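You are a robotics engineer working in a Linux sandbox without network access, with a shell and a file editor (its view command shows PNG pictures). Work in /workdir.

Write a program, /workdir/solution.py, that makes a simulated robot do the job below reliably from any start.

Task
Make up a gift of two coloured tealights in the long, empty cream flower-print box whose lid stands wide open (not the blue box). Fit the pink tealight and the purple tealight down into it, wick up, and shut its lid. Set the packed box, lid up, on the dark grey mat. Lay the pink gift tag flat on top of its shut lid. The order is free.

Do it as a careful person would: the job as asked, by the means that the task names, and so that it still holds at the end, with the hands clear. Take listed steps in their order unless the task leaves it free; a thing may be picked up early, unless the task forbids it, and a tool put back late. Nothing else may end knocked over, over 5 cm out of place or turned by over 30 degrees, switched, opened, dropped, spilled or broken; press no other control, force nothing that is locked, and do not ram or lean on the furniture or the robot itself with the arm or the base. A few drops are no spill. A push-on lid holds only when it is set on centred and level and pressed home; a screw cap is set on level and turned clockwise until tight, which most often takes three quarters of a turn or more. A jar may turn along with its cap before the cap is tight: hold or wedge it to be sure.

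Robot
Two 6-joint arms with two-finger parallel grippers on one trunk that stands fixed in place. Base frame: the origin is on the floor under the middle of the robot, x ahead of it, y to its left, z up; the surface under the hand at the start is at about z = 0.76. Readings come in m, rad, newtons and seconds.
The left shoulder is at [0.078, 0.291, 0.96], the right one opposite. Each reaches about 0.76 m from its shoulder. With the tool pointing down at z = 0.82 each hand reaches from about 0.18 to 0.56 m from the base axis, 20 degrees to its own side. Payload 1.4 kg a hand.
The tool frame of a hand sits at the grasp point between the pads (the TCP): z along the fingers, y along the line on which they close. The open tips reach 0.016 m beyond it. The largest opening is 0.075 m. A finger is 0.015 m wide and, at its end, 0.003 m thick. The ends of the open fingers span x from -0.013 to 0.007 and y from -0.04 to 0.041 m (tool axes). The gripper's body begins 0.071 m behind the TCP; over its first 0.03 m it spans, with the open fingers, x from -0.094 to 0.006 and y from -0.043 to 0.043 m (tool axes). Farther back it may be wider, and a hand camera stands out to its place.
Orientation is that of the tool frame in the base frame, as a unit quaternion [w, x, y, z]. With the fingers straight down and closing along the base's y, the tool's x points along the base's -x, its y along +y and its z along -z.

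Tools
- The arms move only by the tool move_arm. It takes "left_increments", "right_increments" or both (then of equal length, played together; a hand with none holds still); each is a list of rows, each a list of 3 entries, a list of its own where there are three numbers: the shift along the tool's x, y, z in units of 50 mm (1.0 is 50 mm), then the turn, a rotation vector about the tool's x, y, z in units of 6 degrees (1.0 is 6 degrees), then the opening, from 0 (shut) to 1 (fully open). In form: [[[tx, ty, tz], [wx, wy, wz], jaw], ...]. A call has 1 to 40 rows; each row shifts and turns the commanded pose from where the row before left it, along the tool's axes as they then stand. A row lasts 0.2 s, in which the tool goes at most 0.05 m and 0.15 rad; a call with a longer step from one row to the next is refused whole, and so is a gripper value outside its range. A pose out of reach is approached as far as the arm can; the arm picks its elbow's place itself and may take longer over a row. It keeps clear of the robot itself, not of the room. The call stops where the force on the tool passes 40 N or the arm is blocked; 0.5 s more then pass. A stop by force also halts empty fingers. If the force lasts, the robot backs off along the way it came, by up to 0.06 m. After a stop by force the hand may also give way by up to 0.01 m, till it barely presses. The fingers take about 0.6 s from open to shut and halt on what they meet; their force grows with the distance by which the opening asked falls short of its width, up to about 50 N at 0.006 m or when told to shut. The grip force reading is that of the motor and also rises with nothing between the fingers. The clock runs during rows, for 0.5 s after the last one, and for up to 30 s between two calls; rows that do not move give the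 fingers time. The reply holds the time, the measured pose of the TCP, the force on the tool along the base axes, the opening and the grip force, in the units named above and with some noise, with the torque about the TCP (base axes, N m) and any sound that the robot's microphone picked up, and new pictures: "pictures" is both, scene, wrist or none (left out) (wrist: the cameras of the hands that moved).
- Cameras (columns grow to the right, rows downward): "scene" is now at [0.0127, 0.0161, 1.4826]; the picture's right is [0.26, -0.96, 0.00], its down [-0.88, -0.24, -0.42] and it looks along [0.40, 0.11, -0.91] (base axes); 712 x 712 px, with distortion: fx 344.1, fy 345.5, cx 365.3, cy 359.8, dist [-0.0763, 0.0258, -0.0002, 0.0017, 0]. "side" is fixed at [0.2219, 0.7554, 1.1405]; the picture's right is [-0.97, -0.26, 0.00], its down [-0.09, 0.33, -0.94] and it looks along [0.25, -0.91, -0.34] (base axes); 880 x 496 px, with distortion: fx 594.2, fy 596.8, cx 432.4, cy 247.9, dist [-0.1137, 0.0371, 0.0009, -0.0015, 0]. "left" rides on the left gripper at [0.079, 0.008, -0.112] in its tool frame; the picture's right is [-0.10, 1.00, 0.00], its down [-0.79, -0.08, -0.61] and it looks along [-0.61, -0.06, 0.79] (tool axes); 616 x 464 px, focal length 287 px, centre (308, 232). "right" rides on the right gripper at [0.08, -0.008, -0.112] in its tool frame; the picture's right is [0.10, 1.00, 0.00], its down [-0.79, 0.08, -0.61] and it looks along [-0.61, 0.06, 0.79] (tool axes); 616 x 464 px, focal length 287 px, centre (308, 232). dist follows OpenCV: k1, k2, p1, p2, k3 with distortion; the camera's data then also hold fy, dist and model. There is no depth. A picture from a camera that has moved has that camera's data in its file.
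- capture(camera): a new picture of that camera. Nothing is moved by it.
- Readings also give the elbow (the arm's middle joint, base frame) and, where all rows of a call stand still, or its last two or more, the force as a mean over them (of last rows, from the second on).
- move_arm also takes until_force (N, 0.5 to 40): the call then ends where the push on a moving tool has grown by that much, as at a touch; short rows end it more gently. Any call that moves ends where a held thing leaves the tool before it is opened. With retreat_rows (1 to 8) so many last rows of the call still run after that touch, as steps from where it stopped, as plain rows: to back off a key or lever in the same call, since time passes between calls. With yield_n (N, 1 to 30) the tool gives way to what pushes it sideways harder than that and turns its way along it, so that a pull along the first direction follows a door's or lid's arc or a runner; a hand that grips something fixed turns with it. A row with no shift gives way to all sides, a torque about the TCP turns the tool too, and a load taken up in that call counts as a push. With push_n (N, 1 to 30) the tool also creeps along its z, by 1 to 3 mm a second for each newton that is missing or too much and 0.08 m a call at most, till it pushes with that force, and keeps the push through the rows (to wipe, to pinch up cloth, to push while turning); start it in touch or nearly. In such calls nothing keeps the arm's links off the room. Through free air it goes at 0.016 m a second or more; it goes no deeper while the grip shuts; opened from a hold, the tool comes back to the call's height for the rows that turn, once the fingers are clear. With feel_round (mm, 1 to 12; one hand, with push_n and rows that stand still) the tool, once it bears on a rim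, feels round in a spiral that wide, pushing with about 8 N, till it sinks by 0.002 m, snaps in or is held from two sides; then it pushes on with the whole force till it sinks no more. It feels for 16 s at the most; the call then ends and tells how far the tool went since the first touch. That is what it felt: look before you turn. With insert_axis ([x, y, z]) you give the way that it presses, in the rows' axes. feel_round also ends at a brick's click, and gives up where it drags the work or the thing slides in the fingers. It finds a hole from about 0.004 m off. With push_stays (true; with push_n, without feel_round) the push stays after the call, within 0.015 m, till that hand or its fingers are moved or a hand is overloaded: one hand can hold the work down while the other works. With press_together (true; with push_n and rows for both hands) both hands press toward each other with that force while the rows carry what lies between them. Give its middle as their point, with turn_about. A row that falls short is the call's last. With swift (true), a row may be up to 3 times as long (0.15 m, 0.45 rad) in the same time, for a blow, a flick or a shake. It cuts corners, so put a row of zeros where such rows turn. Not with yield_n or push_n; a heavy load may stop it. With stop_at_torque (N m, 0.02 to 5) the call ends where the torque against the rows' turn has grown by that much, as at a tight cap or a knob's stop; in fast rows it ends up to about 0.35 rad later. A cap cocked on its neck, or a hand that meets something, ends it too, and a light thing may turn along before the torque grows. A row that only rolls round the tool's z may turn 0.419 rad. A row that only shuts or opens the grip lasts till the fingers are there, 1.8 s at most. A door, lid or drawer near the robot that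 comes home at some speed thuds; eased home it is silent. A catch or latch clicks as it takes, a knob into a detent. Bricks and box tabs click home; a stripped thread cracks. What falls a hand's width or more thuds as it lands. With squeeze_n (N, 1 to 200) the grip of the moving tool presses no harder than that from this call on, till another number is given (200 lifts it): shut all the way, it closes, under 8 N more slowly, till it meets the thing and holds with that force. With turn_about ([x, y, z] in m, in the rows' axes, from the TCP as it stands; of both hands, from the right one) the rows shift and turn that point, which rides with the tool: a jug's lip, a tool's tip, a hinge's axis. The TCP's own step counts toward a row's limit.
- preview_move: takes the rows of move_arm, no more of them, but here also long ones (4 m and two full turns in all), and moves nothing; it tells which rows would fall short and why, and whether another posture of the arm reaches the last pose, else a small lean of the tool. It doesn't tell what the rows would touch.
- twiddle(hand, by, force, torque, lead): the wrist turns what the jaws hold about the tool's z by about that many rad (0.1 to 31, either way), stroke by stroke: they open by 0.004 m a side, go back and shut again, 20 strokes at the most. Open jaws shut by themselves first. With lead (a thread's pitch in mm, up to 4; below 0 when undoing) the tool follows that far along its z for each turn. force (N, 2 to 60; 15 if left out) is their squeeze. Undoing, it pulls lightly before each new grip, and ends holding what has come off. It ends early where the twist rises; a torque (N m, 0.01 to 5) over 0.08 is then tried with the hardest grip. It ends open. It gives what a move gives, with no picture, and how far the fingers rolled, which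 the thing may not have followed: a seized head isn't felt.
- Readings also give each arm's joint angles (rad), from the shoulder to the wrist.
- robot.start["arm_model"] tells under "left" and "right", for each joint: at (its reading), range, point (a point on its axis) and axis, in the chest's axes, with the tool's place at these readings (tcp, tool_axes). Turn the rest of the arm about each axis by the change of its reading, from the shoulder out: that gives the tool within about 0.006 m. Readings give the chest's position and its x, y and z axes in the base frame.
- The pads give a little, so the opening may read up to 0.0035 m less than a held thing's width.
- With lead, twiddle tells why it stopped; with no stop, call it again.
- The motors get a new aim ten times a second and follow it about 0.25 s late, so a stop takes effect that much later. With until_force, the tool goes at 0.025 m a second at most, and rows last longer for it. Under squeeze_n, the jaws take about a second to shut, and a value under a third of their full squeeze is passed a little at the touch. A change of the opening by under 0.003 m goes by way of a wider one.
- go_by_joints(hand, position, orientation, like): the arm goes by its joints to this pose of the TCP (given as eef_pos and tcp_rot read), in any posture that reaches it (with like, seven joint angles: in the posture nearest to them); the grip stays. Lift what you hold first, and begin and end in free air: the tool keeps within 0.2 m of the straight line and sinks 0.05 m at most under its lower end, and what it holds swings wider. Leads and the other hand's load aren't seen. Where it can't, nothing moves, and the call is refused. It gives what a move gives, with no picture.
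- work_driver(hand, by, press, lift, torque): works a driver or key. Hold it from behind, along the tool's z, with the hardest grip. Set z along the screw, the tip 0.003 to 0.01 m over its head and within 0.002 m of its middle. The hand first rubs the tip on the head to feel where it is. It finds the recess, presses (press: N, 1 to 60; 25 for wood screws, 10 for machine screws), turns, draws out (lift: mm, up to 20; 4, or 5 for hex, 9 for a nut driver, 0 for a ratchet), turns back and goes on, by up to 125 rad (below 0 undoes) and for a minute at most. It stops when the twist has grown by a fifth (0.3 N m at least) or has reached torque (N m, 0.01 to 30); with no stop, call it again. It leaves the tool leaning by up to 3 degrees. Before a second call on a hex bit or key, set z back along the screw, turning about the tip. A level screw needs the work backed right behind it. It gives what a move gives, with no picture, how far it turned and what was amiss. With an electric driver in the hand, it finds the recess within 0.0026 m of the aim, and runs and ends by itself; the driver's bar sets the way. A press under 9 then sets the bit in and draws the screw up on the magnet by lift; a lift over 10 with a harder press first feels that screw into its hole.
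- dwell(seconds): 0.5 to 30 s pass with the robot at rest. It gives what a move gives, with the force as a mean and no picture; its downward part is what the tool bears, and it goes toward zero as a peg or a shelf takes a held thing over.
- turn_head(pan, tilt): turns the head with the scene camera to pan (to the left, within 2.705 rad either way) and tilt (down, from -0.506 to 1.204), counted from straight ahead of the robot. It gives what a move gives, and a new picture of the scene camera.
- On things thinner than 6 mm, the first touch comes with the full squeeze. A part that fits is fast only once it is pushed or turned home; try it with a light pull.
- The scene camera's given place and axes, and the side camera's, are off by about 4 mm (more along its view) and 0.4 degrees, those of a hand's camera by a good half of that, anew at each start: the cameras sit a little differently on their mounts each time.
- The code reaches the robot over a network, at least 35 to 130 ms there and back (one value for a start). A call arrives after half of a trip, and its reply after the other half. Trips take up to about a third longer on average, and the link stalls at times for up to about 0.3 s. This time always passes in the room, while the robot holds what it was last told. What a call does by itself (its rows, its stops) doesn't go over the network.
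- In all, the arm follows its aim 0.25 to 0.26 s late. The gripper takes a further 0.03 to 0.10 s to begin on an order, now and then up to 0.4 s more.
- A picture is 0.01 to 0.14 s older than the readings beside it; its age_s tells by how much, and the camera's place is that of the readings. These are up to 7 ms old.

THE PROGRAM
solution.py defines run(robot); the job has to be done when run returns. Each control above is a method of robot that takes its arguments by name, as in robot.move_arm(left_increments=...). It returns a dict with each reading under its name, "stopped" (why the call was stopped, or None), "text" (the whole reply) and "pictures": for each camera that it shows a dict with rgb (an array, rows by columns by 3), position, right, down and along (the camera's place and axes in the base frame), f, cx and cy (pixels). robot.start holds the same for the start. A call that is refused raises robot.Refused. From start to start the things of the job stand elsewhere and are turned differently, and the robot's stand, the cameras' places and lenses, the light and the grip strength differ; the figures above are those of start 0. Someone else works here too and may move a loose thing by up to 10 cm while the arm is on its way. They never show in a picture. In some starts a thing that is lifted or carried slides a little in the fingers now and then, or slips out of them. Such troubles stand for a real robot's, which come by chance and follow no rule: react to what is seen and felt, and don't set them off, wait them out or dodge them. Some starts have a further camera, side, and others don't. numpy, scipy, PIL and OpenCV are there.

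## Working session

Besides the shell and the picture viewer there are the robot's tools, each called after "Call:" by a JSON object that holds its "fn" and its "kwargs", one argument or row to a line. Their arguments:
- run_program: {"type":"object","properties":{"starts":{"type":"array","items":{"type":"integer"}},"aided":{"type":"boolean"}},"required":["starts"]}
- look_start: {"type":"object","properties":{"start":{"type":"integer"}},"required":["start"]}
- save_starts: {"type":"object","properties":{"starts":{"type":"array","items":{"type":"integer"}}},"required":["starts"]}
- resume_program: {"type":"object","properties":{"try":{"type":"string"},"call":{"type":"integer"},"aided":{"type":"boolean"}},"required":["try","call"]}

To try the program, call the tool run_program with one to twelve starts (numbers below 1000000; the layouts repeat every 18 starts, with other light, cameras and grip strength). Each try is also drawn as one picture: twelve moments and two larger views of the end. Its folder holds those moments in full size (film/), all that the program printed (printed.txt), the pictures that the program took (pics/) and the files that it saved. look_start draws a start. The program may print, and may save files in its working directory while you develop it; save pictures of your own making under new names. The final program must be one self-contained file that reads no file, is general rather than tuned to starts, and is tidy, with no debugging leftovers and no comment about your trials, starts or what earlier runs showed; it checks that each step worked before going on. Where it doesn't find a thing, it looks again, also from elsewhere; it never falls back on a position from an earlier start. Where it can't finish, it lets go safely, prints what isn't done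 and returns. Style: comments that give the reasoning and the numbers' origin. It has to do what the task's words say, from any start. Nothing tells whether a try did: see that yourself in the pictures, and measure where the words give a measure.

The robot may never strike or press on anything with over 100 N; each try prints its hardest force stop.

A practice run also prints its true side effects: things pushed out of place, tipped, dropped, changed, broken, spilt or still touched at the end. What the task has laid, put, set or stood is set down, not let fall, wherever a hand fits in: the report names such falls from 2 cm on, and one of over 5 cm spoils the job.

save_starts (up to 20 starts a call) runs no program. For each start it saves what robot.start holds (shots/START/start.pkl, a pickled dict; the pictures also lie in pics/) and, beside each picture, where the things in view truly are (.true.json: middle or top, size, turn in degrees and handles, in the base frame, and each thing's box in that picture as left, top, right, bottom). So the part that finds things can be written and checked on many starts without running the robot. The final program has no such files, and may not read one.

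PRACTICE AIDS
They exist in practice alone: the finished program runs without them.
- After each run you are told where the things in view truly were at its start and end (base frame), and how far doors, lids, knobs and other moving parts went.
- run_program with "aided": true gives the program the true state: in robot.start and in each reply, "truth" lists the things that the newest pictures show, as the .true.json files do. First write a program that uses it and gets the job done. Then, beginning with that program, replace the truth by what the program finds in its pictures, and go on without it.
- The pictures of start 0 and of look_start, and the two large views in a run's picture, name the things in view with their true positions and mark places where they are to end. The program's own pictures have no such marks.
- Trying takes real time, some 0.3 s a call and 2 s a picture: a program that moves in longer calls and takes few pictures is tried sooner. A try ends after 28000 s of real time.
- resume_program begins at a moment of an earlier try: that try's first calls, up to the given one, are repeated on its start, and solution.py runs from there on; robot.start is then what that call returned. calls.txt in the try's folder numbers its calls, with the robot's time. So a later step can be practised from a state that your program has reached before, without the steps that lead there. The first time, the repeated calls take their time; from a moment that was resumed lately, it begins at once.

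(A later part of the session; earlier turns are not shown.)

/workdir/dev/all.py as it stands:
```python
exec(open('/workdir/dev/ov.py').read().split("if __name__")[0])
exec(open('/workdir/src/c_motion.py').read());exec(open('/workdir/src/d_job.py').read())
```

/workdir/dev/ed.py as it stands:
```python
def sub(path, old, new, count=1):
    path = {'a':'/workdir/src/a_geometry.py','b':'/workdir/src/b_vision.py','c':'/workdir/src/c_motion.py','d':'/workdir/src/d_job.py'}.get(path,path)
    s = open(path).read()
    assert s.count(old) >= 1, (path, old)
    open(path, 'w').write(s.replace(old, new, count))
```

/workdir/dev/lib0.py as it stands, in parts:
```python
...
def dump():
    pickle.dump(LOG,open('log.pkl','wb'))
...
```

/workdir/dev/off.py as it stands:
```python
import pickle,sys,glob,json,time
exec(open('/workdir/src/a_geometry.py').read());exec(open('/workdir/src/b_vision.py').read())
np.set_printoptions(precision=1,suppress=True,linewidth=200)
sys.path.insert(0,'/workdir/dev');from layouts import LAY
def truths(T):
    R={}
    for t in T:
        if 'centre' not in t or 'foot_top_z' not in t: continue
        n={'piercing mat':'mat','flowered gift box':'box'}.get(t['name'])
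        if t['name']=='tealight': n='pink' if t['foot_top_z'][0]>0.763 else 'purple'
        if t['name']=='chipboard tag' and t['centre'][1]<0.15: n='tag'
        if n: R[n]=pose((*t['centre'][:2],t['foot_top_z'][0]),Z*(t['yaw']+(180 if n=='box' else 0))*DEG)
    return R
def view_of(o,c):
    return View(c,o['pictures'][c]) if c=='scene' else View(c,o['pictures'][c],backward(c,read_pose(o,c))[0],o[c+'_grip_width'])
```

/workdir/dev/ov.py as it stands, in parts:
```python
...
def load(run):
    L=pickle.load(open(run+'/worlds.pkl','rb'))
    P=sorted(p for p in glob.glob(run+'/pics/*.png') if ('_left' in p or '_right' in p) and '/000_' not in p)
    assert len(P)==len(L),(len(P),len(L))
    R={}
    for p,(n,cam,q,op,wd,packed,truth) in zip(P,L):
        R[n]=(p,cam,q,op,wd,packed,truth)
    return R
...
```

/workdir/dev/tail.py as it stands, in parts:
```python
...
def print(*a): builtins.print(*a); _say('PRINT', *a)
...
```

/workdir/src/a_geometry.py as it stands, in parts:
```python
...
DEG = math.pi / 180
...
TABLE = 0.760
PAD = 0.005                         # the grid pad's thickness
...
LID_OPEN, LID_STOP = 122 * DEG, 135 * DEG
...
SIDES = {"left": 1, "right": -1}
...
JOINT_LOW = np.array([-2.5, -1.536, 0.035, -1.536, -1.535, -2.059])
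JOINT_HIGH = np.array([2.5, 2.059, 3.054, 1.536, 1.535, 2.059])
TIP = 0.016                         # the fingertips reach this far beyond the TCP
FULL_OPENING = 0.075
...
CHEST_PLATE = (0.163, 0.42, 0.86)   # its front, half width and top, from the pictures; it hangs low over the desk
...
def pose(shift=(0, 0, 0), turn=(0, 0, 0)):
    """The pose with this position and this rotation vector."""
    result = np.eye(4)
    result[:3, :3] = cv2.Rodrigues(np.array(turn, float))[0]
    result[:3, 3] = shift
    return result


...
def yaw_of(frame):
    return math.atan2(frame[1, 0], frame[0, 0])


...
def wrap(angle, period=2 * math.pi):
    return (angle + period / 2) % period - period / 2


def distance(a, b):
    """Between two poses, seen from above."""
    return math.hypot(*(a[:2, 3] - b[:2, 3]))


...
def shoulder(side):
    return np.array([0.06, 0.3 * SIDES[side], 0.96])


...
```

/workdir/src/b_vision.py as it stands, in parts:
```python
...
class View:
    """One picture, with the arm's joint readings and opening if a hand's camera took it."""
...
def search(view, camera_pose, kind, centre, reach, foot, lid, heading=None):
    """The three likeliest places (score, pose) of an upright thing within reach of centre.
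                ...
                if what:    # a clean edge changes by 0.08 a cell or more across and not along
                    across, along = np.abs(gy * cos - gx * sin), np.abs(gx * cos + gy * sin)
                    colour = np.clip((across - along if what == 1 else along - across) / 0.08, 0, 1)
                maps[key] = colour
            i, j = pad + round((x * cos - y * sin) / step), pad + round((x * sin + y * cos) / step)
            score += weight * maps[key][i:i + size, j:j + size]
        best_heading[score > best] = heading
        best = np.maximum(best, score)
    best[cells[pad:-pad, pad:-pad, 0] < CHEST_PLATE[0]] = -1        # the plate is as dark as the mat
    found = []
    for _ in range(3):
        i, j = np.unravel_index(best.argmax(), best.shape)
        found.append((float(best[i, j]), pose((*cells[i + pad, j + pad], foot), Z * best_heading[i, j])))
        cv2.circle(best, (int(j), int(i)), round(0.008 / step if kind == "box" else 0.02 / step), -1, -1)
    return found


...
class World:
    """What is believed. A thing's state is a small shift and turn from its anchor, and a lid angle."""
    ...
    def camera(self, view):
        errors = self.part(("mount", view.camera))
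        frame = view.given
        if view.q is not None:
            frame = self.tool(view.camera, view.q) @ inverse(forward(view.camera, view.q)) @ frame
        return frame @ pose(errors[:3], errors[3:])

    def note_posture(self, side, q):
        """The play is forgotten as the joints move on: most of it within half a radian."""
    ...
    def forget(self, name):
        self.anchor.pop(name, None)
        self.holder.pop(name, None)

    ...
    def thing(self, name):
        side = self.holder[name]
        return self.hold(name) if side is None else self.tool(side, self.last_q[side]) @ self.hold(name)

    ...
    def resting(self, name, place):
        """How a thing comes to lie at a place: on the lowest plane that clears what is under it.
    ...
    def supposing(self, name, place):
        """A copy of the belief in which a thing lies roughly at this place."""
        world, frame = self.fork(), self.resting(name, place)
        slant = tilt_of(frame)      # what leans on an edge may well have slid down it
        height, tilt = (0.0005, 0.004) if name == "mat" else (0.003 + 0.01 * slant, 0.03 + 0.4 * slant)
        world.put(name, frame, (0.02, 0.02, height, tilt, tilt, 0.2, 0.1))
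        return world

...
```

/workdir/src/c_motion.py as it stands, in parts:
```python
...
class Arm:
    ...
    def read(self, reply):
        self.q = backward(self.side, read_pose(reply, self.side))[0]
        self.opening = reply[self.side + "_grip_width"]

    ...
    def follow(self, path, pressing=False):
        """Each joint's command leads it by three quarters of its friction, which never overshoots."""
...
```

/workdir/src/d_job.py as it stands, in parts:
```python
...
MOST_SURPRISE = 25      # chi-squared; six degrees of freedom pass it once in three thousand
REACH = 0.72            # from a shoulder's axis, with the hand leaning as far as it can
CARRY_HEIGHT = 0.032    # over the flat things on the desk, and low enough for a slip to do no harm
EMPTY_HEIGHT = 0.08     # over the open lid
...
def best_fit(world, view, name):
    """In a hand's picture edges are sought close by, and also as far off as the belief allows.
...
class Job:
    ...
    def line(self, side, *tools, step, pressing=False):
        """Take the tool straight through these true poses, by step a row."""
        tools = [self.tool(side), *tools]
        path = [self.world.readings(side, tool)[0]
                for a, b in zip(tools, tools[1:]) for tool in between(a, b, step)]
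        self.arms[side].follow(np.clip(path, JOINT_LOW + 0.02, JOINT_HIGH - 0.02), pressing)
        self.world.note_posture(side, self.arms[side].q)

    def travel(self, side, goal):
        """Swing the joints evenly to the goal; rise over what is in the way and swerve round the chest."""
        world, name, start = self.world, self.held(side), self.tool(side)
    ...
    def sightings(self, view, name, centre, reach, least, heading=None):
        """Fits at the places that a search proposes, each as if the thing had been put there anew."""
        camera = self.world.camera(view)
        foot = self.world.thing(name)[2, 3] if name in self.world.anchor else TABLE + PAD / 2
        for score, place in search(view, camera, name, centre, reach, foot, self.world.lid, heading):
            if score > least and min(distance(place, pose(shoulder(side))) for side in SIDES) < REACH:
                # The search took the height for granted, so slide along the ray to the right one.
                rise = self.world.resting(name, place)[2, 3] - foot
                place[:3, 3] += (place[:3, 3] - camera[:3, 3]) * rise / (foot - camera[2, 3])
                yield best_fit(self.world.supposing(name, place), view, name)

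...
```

```bash
cd /workdir && ls runs/056_start346/pics/*.png | xargs -n1 basename | tr '\n' ' '; cat dev/ov7.py; cat dev/mont.py
```

```text
000_left.png 000_right.png 000_scene.png 000_side.png 005_scene.png 008_left.png 012_left.png 015_left.png 022_right.png 026_right.png 029_right.png 032_scene.png 035_left.png 037_left.png 044_left.png 054_scene.png 055_scene.png 056_scene.png 057_scene.png 058_scene.png 060_left.png 063_left.png 065_left.png 068_left.png 070_scene.png 071_scene.png 072_scene.png 074_left.png 077_scene.png 078_scene.png 079_scene.png 081_left.png 084_scene.png 085_scene.png 086_scene.png 087_scene.png 090_left.png 095_left.png 098_left.png 101_left.png 105_left.png 114_right.png 119_right.png 122_right.png 125_right.png 129_scene.png 130_scene.png 131_scene.png 132_scene.png 135_left.png 139_left.png 143_left.png 146_left.png 149_left.png 158_right.png 163_right.png 166_right.png 169_right.png 172_scene.png 173_scene.png 174_scene.png 175_scene.png 178_left.png 182_left.png 185_left.png 189_left.png 192_left.png 201_right.png 205_right.png 208_right.png 212_right.png # ov7.py run:call ... : old reference (blue) and new fit (green met / red not) on the picture
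exec(open('/workdir/dev/all.py').read())
REF={(b[1][5:],b[2]):b for b in pickle.load(open('dev/ref.pkl','rb'))}
ims=[];S=int(os.environ.get('S',520))
for a in sys.argv[1:]:
    run,n=a.split(':');n=int(n);view,w,rgb=get(load('runs/'+run),n)
    f=best_fit(w,view,'box');ws=[f.world]
    if (run,n) in REF: ref=World();ref.__dict__.update(REF[run,n][4]);ws.append(ref)
    for k,w in enumerate(ws):
        eye=apply(inverse(w.thing('box')),w.camera(view)[:3,3])
        p,d,l=sample_edges(outline('box',eye,w.lid),0.004)
        px=lambda p:view.project(w.camera(view),apply(w.thing('box'),with_lid(p,l,w.lid)))
        h=w.hidden(view,apply(w.thing('box'),with_lid(p,l,w.lid)),'box')
        here=px(p);t=px(p+d*1e-4)-here;nn=t[:,::-1]*(1,-1)/np.linalg.norm(t,axis=1)[:,None]
        if k==0:
            lo,hi=here[~h].min(0),here[~h].max(0);c=(lo+hi)/2;z=S/((hi-lo).max()*1.25)
            M=np.float32([[z,0,S/2-z*c[0]],[0,z,S/2-z*c[1]]])
            im=cv2.warpAffine(np.ascontiguousarray(rgb[...,::-1]),M,(S,S),flags=cv2.INTER_CUBIC);im=np.uint8(255*(im/255.)**0.8)
        g=view.find_edges('box',here,nn,2.5)
        for (u,v),hh,gg in zip(here@M[:,:2].T+M[:,2],h,g):
            if not hh: cv2.circle(im,(int(round(u)),int(round(v))),1,(255,0,0) if k else (0,255,0) if abs(gg)<2 else (0,0,255),-1)
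    cv2.putText(im,f"{a} {f.support:.2f} s{f.surprise:.0f}",(3,14),0,0.5,(0,255,255),1);ims.append(im)
cols=int(os.environ.get('COLS',3))
while len(ims)%cols: ims.append(ims[0]*0)
cv2.imwrite('v/m.png',np.vstack([np.hstack(ims[i:i+cols]) for i in range(0,len(ims),cols)]))
import cv2,sys,numpy as np
out,cols,scale=sys.argv[1],int(sys.argv[2]),float(sys.argv[3])
ims=[]
for f in sys.argv[4:]:
    i=cv2.imread(f);i=cv2.resize(i,None,fx=scale,fy=scale,interpolation=cv2.INTER_AREA if scale<1 else cv2.INTER_CUBIC)
    cv2.putText(i,f.split('/')[-1][:-4],(3,12),0,0.45,(0,255,255),1);ims.append(i)
H=max(i.shape[0] for i in ims);W=max(i.shape[1] for i in ims)
R=(len(ims)+cols-1)//cols
M=np.zeros((H*R,W*cols,3),np.uint8)
for k,i in enumerate(ims): M[k//cols*H:k//cols*H+i.shape[0],k%cols*W:k%cols*W+i.shape[1]]=i
cv2.imwrite(out,M)
```

```bash
cd /workdir && python3 - <<'E'
import cv2, numpy as np
d='runs/056_start346/pics/'
a=cv2.imread(d+'054_scene.png')[200:480,220:500]; a=cv2.resize(a,(464,464),interpolation=cv2.INTER_CUBIC)
b=cv2.imread(d+'065_left.png'); c=cv2.imread(d+'068_left.png')
cv2.imwrite('v/m.png',np.hstack([a,b[:,60:520],c[:,80:540]]))
E
cat dev/x_drop.py; cat dev/mkres.py; cat dev/all.py; cat dev/chk.sh; ls dev
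```

```text
# my own faults, to try the recovery: (along, across, turn) from the goal in the box's frame
_MODES = [(0, 0.028, 0), (0, -0.045, 90), (0.01, 0.05, 0), (0, -0.035, 45), (0.105, 0, 0), (0, -0.024, 0), (0.03, 0.04, -30), (-0.095, 0.02, 20)]
_put = Job.put; _F = {}
_wrap(Job, 'set_aside', lambda s, n: _say(f'PRINT aside {n}'))
def _faulty(s, side, name, goals):
    if name != 'tag' or goals[0].parent is None: return _put(s, side, name, goals)
    if 'plan' not in _F:
        k = int(s.world.thing('mat')[0, 3] * 1e5) % 8; _F['plan'] = (_MODES * 2)[k:k + 3]
    while _F['plan']:
        x, y, a = _F['plan'].pop(0)
        gs = [Goal('box', pose((x, y, HINGE[2]), Z * (a + t) * DEG), Z * 0.035, 0) for t in (0, 180)]
        gs = [(strain(s.world, side, T), T) for g in gs for T in [shifted(*place_of(s.world, g)) @ inverse(s.world.hold(name))]]
        c, T = min(gs, key=lambda g: g[0])
        if c == math.inf: continue
        _say('PRINT FAULT', name, x, y, a)
        s.travel(side, T); arm = s.arms[side]
        arm.grip(arm.opening + 0.014); arm.grip(0); arm.lost = True
        s.free_hands()
        raise Setback('dropped on purpose')
    return _put(s, side, name, goals)
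Job.put = _faulty
# mkres.py run call [loose thing]: append a harness that starts with the belief logged at or before that call
import pickle,sys,base64
L=pickle.load(open(f'/workdir/runs/{sys.argv[1]}/worlds.pkl','rb'))
e=[e for e in L if e[0]<=int(sys.argv[2])][-1]
blob=base64.b64encode(pickle.dumps((e[4],e[5]))).decode()
open('/workdir/solution.py','a').write(f'''
import base64
_init = Job.__init__
def _resumed(s, robot):
    _init(s, robot)
    d, s.packed = pickle.loads(base64.b64decode("{blob}"))
    s.world.__dict__.update(d); s.calibrated = True
    for n in list(s.world.anchor):
        if s.world.holder[n]: s.suppose(n)
    for a in s.arms.values(): a.jaw = a.opening / FULL_OPENING
    if distance(s.world.thing('box'), s.world.thing('mat')) < 0.03: s.bench = s.world.thing('box')
Job.__init__ = _resumed
_wrap(Job, 'set_aside', lambda s, n: _say(f'PRINT aside {{n}}'))
''')
exec(open('/workdir/dev/ov.py').read().split("if __name__")[0])
exec(open('/workdir/src/c_motion.py').read());exec(open('/workdir/src/d_job.py').read())
#!/bin/sh
# the notable lines of runs: chk.sh 027
for f in /workdir/runs/$1_*/out.txt; do echo "### $f"; grep "PRINT\|!!\|out of reach\|packed\|END\|plan_stop\|Trace" $f | grep -v "click" | cut -c1-170; echo "BAD hand fits: $(grep -v 'scene\|fingers' $f | grep -c BAD), max force $(grep -o ' f \[[^]]*\]' $f | tr -d 'f[]' | awk -F, '{m=sqrt($1*$1+$2*$2+$3*$3); if(m>M)M=m} END{print M}')"; done
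all.py
b1.pkl
b1.py
b1s.py
b2.py
bad_src.pkl
bad_src_old.pkl
bench.pkl
cal.py
ch.py
chk.sh
col.py
crop.py
e1.py
e10.py
e11.py
e12.py
e13.py
e14.py
e15.py
e16.py
e2.py
e3.py
e4.py
e5.py
e6.py
e7.py
e8.py
e9.py
ed.py
f1.py
f2.py
f3.py
final_v1.py
fitkin.py
g1.py
g2.py
g3.py
g4.py
geo.py
kin0.py
layouts.py
lib0.py
lib1.py
lib2.py
lib3.py
mkbench.py
mkcal.py
mkref.py
mkres.py
mont.py
off.py
ov.py
ov2.py
ov3.py
ov4.py
ov5.py
ov6.py
ov7.py
p1.py
p2.py
p3.py
p4.py
pl.py
pv.py
r1.py
r2.py
r3.py
r4.py
ref.pkl
s1.py
s2.py
s3.py
slides.py
t.py
t1.py
t2.py
t3.py
t308.py
t4.py
t5.py
t6.py
t_mat.py
tail.py
truepose.py
x_drag.py
x_drop.py
x_miss.py
x_tag.py
x_views.py
```

View /workdir/v/m.png

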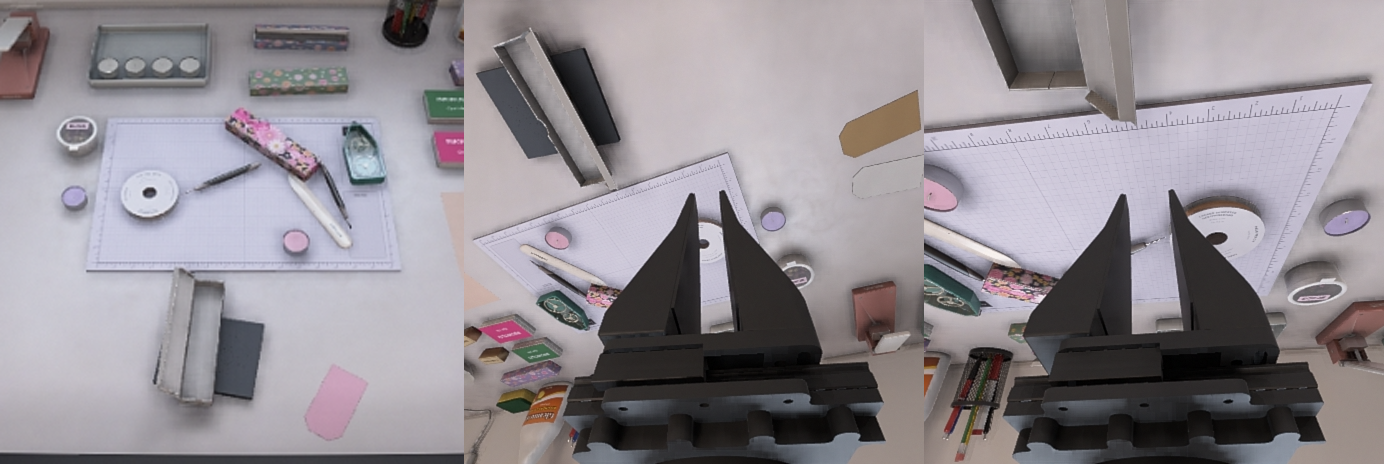

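```bash
cd /workdir && sed -n 1,40p dev/ov.py; ls runs | tail -80 | cut -d_ -f1 | uniq -c; cat runs/056_start346/pics/054_scene.json | head -c 900; grep -n "PRINT\|== take\|== put\|plan_stop" runs/056_start349/out.txt | cut -c1-110; nproc
```

```text
# overlay of the belief on hand views of a run: ov.py run out kind calls...
exec(open('/workdir/dev/off.py').read())
import os
def load(run):
    L=pickle.load(open(run+'/worlds.pkl','rb'))
    P=sorted(p for p in glob.glob(run+'/pics/*.png') if ('_left' in p or '_right' in p) and '/000_' not in p)
    assert len(P)==len(L),(len(P),len(L))
    R={}
    for p,(n,cam,q,op,wd,packed,truth) in zip(P,L):
        R[n]=(p,cam,q,op,wd,packed,truth)
    return R
def get(R,n):
    p,cam,q,op,wd,packed,truth=R[n]
    pic=json.load(open(p[:-4]+'.json'));pic=pic.get('camera',pic) if isinstance(pic.get('camera'),dict) else pic
    pic['rgb']=cv2.imread(p)[...,::-1]
    w=World();w.__dict__.update(wd)
    return View(cam,pic,q,op),w,pic['rgb']
def draw(view,w,rgb,names,centre,half=70,k=4):
    c=np.int32(view.project(w.camera(view),w.thing(centre)[:3,3]+Z*0.008))
    M=np.float32([[k,0,-k*(c[0]-half)+(k-1)/2],[0,k,-k*(c[1]-half)+(k-1)/2]])
    im=cv2.warpAffine(np.ascontiguousarray(rgb[...,::-1]),M,(2*half*k,2*half*k),flags=cv2.INTER_CUBIC)
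    im=np.uint8(255*(im/255.)**0.75)
    for name in names:
        eye=apply(inverse(w.thing(name)),w.camera(view)[:3,3])
        p,d,l=sample_edges(outline(name,eye,w.lid),0.004)
        P=apply(w.thing(name),with_lid(p,l,w.lid));h=w.hidden(view,P,name)
        for (u,v),hh in zip(view.project(w.camera(view),P)@M[:,:2].T+M[:,2],h):
            cv2.circle(im,(int(round(u)),int(round(v))),1,(255,0,0) if hh else (0,255,0),-1)
    return im
if __name__=='__main__':
    R=load(sys.argv[1]);name=sys.argv[3];ims=[]
    half=int(os.environ.get('HALF',50));k=int(os.environ.get('K',3))
    for n in map(int,sys.argv[4:]):
        view,w,rgb=get(R,n);im=draw(view,w,rgb,[name],name,half,k);cv2.putText(im,str(n),(3,14),0,0.5,(0,255,255),1);ims.append(im)
    cols=int(os.environ.get('COLS',4))
    while len(ims)%cols: ims.append(ims[0]*0)
    cv2.imwrite(sys.argv[2],np.vstack([np.hstack(ims[i:i+cols]) for i in range(0,len(ims),cols)]))
      2 045
     12 046
      1 047
     12 048
     12 049
     12 050
     12 051
      2 052
      1 053
      1 054
      1 055
     12 056
{"position": [0.021, -0.0, 1.4883], "right": [-0.0001, -1.0, 0.0], "down": [-0.8677, 0.0, -0.4971], "along": [0.4971, 0.0, -0.8677], "f": 365.3, "cx": 365.3, "cy": 359.8, "fy": 366.7, "dist": [-0.0763, 0.0258, -0.0002, 0.0017, 0], "model": "radial", "age_s": 0.026}58:== take left box lean 15 at [-80.5  -1.7  22.5] call 21
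72:== put left box call 31
97:== take right pink lean 15 at [-3.1  0.  22.5] call 43
110:== put right pink call 52
139:== take left purple lean 15 at [-3.1  0.  22.5] call 65
144:PRINT Looking afresh: the purple is not where it was
155:== take left purple lean 15 at [-3.1  0.  22.5] call 69
166:== put left purple call 79
218:== take right tag lean 0 at [-0.  0. 16.] call 102
228:PRINT Looking afresh: the right arm stopped: stopped in row 5 (right hand): the held thing left the tool; 
238:== take right tag lean 0 at [-0.  0. 16.] call 113
248:== put right tag call 121
252:PRINT Looking afresh: the right arm stopped: stopped in row 23 (right hand): the held thing left the tool;
271:== take right box lean 0 at [60. -0. 23.] call 126
284:== put right box call 134
306:== take left tag lean 0 at [-0.  0. 16.] call 145
322:== put left tag call 153
326:PRINT Looking afresh: the left arm stopped: stopped in row 18 (left hand): the held thing left the tool; t
344:== take left tag lean 0 at [-0.  0. 16.] call 158
360:== put left tag call 166
383:== take right box lean 0 at [ 0. -0. 23.] call 176
395:== put right box call 186
418:== take left tag lean 0 at [-0.  0. 16.] call 197
428:== put left tag call 205
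457:PRINT The gift is made up.
2
```

```bash
cd /workdir && python3 - <<'E'
exec(open('/workdir/dev/ed.py').read())
sub('d', "REACH = 0.72            # from a shoulder's axis, with the hand leaning as far as it can\n", "")
sub('a', "TIP = 0.016                         # the", "REACH = 0.72                        # from a shoulder's axis, with the hand leaning as far as it can\nTIP = 0.016                         # the")
sub('b', '''    best[cells[pad:-pad, pad:-pad, 0] < CHEST_PLATE[0]] = -1        # the plate is as dark as the mat
''', '''    inner = cells[pad:-pad, pad:-pad]
    best[inner[..., 0] < CHEST_PLATE[0]] = -1       # the plate is as dark as the mat
    best[np.min([np.linalg.norm(inner - shoulder(side)[:2], axis=2) for side in SIDES], axis=0) > REACH] = -1
''')
sub('d', "            if score > least and min(distance(place, pose(shoulder(side))) for side in SIDES) < REACH:\n", "            if score > least:\n")
sub('d', '''        self.arms[side].follow(np.clip(path, JOINT_LOW + 0.02, JOINT_HIGH - 0.02), pressing)
        self.world.note_posture(side, self.arms[side].q)
''', '''        try:
            self.arms[side].follow(np.clip(path, JOINT_LOW + 0.02, JOINT_HIGH - 0.02), pressing)
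        finally:        # also where it is cut short: what has slipped lies under the hand
            self.world.note_posture(side, self.arms[side].q)
''')
E
cat > dev/lost.py <<'E'
# a lost open box in the scene pictures: true and false candidates with score and support
exec(open('/workdir/dev/all.py').read())
out=[]
for run in sorted(glob.glob('runs/04[689]_*')+glob.glob('runs/05[06]_*'))[int(sys.argv[1])::2]:
    L=pickle.load(open(run+'/worlds.pkl','rb'))
    P=sorted(p for p in glob.glob(run+'/pics/*.png') if '/000_' not in p); k=0; done=0; last=None
    if '346' in run: continue
    for p in P:
        if '_scene' not in p: k+=1; continue
        if k>=len(L) or k==last or k==0: continue
        last=k
        w=World(); w.__dict__.update(L[k][4])
        if not w.lid or w.holder['box']: continue
        ref=w.thing('box'); w.forget('box'); w.state[w.index['box'][6]]=LID_OPEN
        if distance(ref,w.thing('mat'))>0.03 or done>=2: continue
        done+=1
        pic=json.load(open(p[:-4]+'.json')); pic['rgb']=cv2.imread(p)[...,::-1]; view=View('scene',pic)
        cam=w.camera(view); foot=TABLE+PAD/2; row=[]
        for score,place in search(view,cam,'box',(0.42,0),0.62,foot,w.lid):
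            rise=w.resting('box',place)[2,3]-foot; place[:3,3]+=(place[:3,3]-cam[:3,3])*rise/(foot-cam[2,3])
            f=best_fit(w.supposing('box',place),view,'box'); T=f.world.thing('box')
            d=distance(T,ref); a=abs(wrap(yaw_of(T)-yaw_of(ref)))/DEG
            kind='T' if d<0.015 and a<8 else 'n' if d<0.06 else 'F'
            row.append((kind,round(score,2),round(f.support,2),round(a),T[:2,3].round(2)))
        out.append((run,p,row)); print(run[5:],p[-13:-10],f'yaw {yaw_of(ref)/DEG:.0f}',*[f'{r[0]} {r[1]}/{r[2]}'+(f'@{r[4]}' if r[0]=='F' else f' {r[3]}' if r[0]=='n' else '') for r in row],flush=True)
pickle.dump(out,open(f'/tmp/lost{sys.argv[1]}.pkl','wb'))
E
(python3 dev/lost.py 0 > /tmp/l0.txt 2>&1 &) ; python3 dev/lost.py 1 > /tmp/l1.txt 2>&1; sleep 20; head -12 /tmp/l0.txt; python3 - <<'E'
import pickle, numpy as np
R=[r for k in (0,1) for r in pickle.load(open(f'/tmp/lost{k}.pkl','rb'))]
print(len(R),'with T',sum(any(c[0]=='T' for c in r[2]) for r in R))
T=np.array([max([(c[2],c[1]) for c in r[2] if c[0]=='T']) for r in R if any(c[0]=='T' for c in r[2])])
print('T support',np.percentile(T[:,0],[0,5,25,50,100]),'score',np.percentile(T[:,1],[0,5,25,50,100]))
for k in 'Fn':
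    F=sorted([(c[2],c[1],c[3],tuple(c[4])) for r in R for c in r[2] if c[0]==k],reverse=True); print(k,len(F),[(float(a),b,c,float(d[0]),float(d[1])) for a,b,c,d in F[:8]], 'max score',max(f[1] for f in F))
E
```

```text
046_start300 061 yaw 150 T 0.7/0.94 n 0.59/0.58 0 T 0.56/0.85
046_start300 087 yaw 150 T 0.7/0.93 n 0.57/0.6 0 T 0.56/0.84
046_start302 062 yaw 135 T 0.7/0.98 n 0.67/0.66 0 n 0.61/0.89 179
046_start302 089 yaw 133 T 0.72/0.96 n 0.63/0.85 180 n 0.62/0.64 0
046_start304 060 yaw 150 T 0.68/0.94 n 0.53/0.43 0 T 0.52/0.78
046_start304 067 yaw 150 T 0.68/0.95 n 0.53/0.43 0 n 0.52/0.48 0
046_start306 058 yaw -180 n 0.58/0.72 180 F 0.53/0.62@[ 0.6 -0.1] F 0.51/0.35@[ 0.6 -0. ]
046_start306 084 yaw -179 T 0.54/0.87 F 0.53/0.64@[ 0.6 -0.1] F 0.51/0.29@[ 0.6 -0. ]
046_start7 059 yaw 134 T 0.69/0.93 n 0.58/0.48 12 n 0.57/0.45 0
046_start7 086 yaw 134 T 0.71/0.91 n 0.58/0.52 13 n 0.57/0.48 0
048_start308 059 yaw 133 T 0.72/0.96 n 0.6/0.77 180 T 0.58/0.95
048_start308 085 yaw 133 T 0.67/0.94 n 0.58/0.77 180 n 0.54/0.61 0
110 with T 96
T support [0.8  0.83 0.89 0.92 0.99] score [0.51   0.5475 0.6    0.67   0.75  ]
F 54 [(0.73, 0.49, 47, 0.64, -0.05), (0.72, 0.53, 47, 0.61, -0.06), (0.72, 0.53, 43, 0.62, -0.06), (0.72, 0.49, 43, 0.62, -0.06), (0.71, 0.5, 43, 0.62, -0.06), (0.7, 0.51, 42, 0.62, -0.07), (0.69, 0.52, 48, 0.62, -0.06), (0.69, 0.51, 43, 0.62, -0.06)] max score 0.58
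n 133 [(0.95, 0.64, 180, 0.31, 0.23), (0.95, 0.62, 180, 0.31, 0.23), (0.95, 0.54, 180, 0.27, 0.16), (0.94, 0.59, 179, 0.31, 0.22), (0.94, 0.57, 180, 0.33, 0.15), (0.94, 0.57, 180, 0.31, 0.23), (0.93, 0.62, 179, 0.3, 0.22), (0.93, 0.6, 180, 0.32, -0.08)] max score 0.67
```

```bash
cd /workdir && cat build.sh && wc -l src/*.py && cat src/a_geometry.py
```

```text
#!/bin/sh
cd /workdir; cat src/a_geometry.py src/b_vision.py src/c_motion.py src/d_job.py > solution.py
[ "$1" = final ] || cat dev/tail.py >> solution.py
python3 -m py_compile solution.py && wc -l solution.py
  197 src/a_geometry.py
  619 src/b_vision.py
  305 src/c_motion.py
  616 src/d_job.py
 1737 total
"""Make up the gift: box on the mat, two tealights in it, lid shut, tag on top.

The order is free, so the open box goes to the mat first. There the hands can stand nearly
upright for the fine work, and the packed box need not be carried. Only where the mat is too
near the chest is the box packed on the bare desk and then set on the mat.

The arms' readings are some degrees off. One Kalman filter therefore estimates the arms' errors
together with the places of the things, from the things' edges in every picture. Each step looks
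first, acts, and is judged by a new picture; what has slipped or was moved is sought again.

Lengths are in metres and angles in radians. A pose is a 4 x 4 matrix.
"""
import contextlib
import copy
import itertools
import math
from collections import namedtuple

import cv2
import numpy as np

DEG = math.pi / 180
X, Y, Z = np.eye(3)

# Heights and sizes of the things, measured on the desk.
TABLE = 0.760
PAD = 0.005                         # the grid pad's thickness
MAT = (0.125, 0.100, 0.009)
TAG = (0.090, 0.050, 0.001)
BOX = (0.162, 0.040, 0.019)
WALL = 0.001
LID_WIDTH, FLAP = 0.0395, 0.0085    # the tuck flap hangs square from the lid's free edge
HINGE = np.array([0, -0.0195, 0.020])   # box axes: x along it, y to its front, z up from its foot
LID_OPEN, LID_STOP = 122 * DEG, 135 * DEG
SHUT_BOX = (0.162, 0.040, 0.0205)
LIGHT_RADIUS, LIGHT_HEIGHT = 0.018, 0.015
WAX_RADIUS = 0.0175
LIGHTS = ("pink", "purple")
THINGS = ("mat", "box", "tag") + LIGHTS

# The arms, from robot.start["arm_model"], in the form that has a closed inverse.
SIDES = {"left": 1, "right": -1}
SHOULDER_OUT, UPPER_ARM, WRIST_LINK = 0.020, 0.264, 0.074
FOREARM, FOREARM_BEND = math.hypot(0.060, 0.245), math.atan2(0.060, 0.245)
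WRIST_TO_TCP = np.array([0.044, 0, 0.1663])
JOINT_LOW = np.array([-2.5, -1.536, 0.035, -1.536, -1.535, -2.059])
JOINT_HIGH = np.array([2.5, 2.059, 3.054, 1.536, 1.535, 2.059])
REACH = 0.72                        # from a shoulder's axis, with the hand leaning as far as it can
TIP = 0.016                         # the fingertips reach this far beyond the TCP
FULL_OPENING = 0.075
# Round one fingertip, in the tool's axes with y counted from the finger's inner face.
FINGER_CORNERS = ((0.0034, 0.0069, 0.002), (0.0054, 0.0027, TIP), (0.0054, 0, TIP), (-0.0054, 0, TIP),
                  (-0.0107, 0, 0.0105), (-0.0225, 0, -0.004))
CHEST_PLATE = (0.163, 0.42, 0.86)   # its front, half width and top, from the pictures; it hangs low over the desk
# The robot keeps its hand off a chest plate and off the shoulders' posts. These balls (x, y, z in
# the tool's frame, radius) for camera, body and fingers match preview_move to within 0.017 m.
CHEST_FRONT, CHEST_HEIGHT, CHEST_HALF_THICKNESS, POST_RADIUS = 0.138, 0.832, 0.011, 0.031
HAND_BALLS = np.array([(0.09, 0, -0.12, 0.036), (-0.046, 0.017, -0.078, 0.083), (-0.046, -0.017, -0.078, 0.083),
                       (-0.007, 0.033, -0.012, 0.046), (-0.007, -0.033, -0.012, 0.046)])


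# ---------------------------------------------------------------------------------------------
# Geometry and kinematics
# ---------------------------------------------------------------------------------------------

def pose(shift=(0, 0, 0), turn=(0, 0, 0)):
    """The pose with this position and this rotation vector."""
    result = np.eye(4)
    result[:3, :3] = cv2.Rodrigues(np.array(turn, float))[0]
    result[:3, 3] = shift
    return result


def inverse(frame):
    result = np.eye(4)
    result[:3, :3] = frame[:3, :3].T
    result[:3, 3] = -frame[:3, 3] @ frame[:3, :3]
    return result


def apply(frame, points):
    return np.asarray(points, float) @ frame[:3, :3].T + frame[:3, 3]


def shifted(frame, shift):
    """The same axes, moved by a shift in the base frame."""
    result = frame.copy()
    result[:3, 3] += shift
    return result


def turn_of(frame):
    return cv2.Rodrigues(np.ascontiguousarray(frame[:3, :3]))[0].ravel()


def yaw_of(frame):
    return math.atan2(frame[1, 0], frame[0, 0])


def tilt_of(frame):
    return math.acos(min(1.0, max(-1.0, frame[2, 2])))


def wrap(angle, period=2 * math.pi):
    return (angle + period / 2) % period - period / 2


def distance(a, b):
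    """Between two poses, seen from above."""
    return math.hypot(*(a[:2, 3] - b[:2, 3]))


def between(start, end, step):
    """Poses on the straight way to end, at most step apart and turning by at most 3 steps each."""
    shift, turn = end[:3, 3] - start[:3, 3], turn_of(inverse(start) @ end)
    count = math.ceil(max(np.linalg.norm(shift) / step, np.linalg.norm(turn) / (3 * step), 1))
    return [shifted(start @ pose(turn=turn * t), shift * t) for t in np.arange(1, count + 1) / count]


def hand_pose(tip, yaw, lean):
    """The tool with its fingertips' middle at tip.

    At yaw 0 the jaws close along y and the camera is on the side of -x. With a positive lean
    the fingers point away from the camera's side.
    """
    return pose(tip, Z * yaw) @ pose(turn=Y * (math.pi - lean)) @ pose(-Z * TIP)


def shoulder(side):
    return np.array([0.06, 0.3 * SIDES[side], 0.96])


def forward(side, q):
    """The tool's pose at the joint angles swing, shoulder, elbow, pitch, side tilt and roll."""
    slopes = np.array([q[1], q[1] + q[2] - FOREARM_BEND, q[1] + q[2] + q[3]])
    links = np.array([UPPER_ARM, FOREARM, WRIST_LINK])
    wrist = pose((SHOULDER_OUT + links @ np.sin(slopes), 0, links @ np.cos(slopes)), Y * slopes[2])
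    hand = pose(turn=X * q[4]) @ pose(turn=Z * q[5]) @ pose(WRIST_TO_TCP)
    return pose(shoulder(side), Z * q[0]) @ wrist @ hand


def backward(side, tool, reserve=0):
    """The joint angles for a tool pose, and how much farther the arm could stretch.

    Where less than the reserve would be left, the tool stays that much nearer, at the same height.
    """
    wrist = apply(tool, -WRIST_TO_TCP) - shoulder(side)
    swing = math.atan2(wrist[1], wrist[0])
    axes = pose(turn=-Z * swing) @ tool
    slope = math.atan2(axes[0, 2], axes[2, 2]) % (2 * math.pi)
    out = math.hypot(wrist[0], wrist[1]) - SHOULDER_OUT - WRIST_LINK * math.sin(slope)
    up = wrist[2] - WRIST_LINK * math.cos(slope)
    spare = UPPER_ARM + FOREARM - math.hypot(out, up)
    out = min(out, math.sqrt(max((UPPER_ARM + FOREARM - reserve) ** 2 - up ** 2, 0)))
    cosine = (out ** 2 + up ** 2 - UPPER_ARM ** 2 - FOREARM ** 2) / (2 * UPPER_ARM * FOREARM)
    bend = math.acos(min(1.0, max(-1.0, cosine)))
    lift = math.atan2(out, up) - math.atan2(FOREARM * math.sin(bend),
                                            UPPER_ARM + FOREARM * math.cos(bend))
    elbow = bend + FOREARM_BEND
    q = np.array([swing, lift, elbow, slope - lift - elbow,
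                  math.asin(min(1.0, max(-1.0, -axes[1, 2]))), math.atan2(axes[1, 0], axes[1, 1])])
    return q, spare


def body_gap(side, q):
    """How far the hand keeps from the robot's own chest and shoulder."""
    centres = apply(forward(side, q), HAND_BALLS[:, :3])
    plate = np.hypot(np.maximum(centres[:, 0] - CHEST_FRONT, 0),
                     np.maximum(np.abs(centres[:, 2] - CHEST_HEIGHT) - CHEST_HALF_THICKNESS, 0))
    post = np.hypot(*(centres - shoulder(side))[:, :2].T) - POST_RADIUS
    return (np.minimum(plate, post) - HAND_BALLS[:, 3]).min()


def plate_gap(points):
    """How far these points keep from the chest plate, which the robot minds only for its own parts."""
    x, y, z = np.transpose(points)
    return np.linalg.norm(np.maximum(np.column_stack([x, np.abs(y), z]) - CHEST_PLATE, 0), axis=1).min()


def hand_points(opening):
    """Points on the fingers' edges and under the camera, in the tool's frame.

    A finger is a wedge: its back flares by 0.85 and its thickness by 0.3 of the depth from its tip.
    """
    fingers = [(x, sign * (opening / 2 + y), TIP - depth)
               for depth in np.arange(0, 0.07, 0.004) for sign in (1, -1)
               for x in (0.0054, -0.0054 - 0.85 * depth) for y in (0, 0.0027 + 0.3 * depth)]
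    camera = [(x, y, z) for x, z in ((0.06, -0.095), (0.08, -0.11), (0.105, -0.13)) for y in (-0.03, 0, 0.03)]
    return np.array(fingers + camera)


def read_pose(reply, side):
    w, *axis = reply[side + "_tcp_rot"]
    size = np.linalg.norm(axis)
    return pose(reply[side + "_eef_pos"], np.array(axis) * 2 * math.atan2(size, w) / max(size, 1e-9))
```

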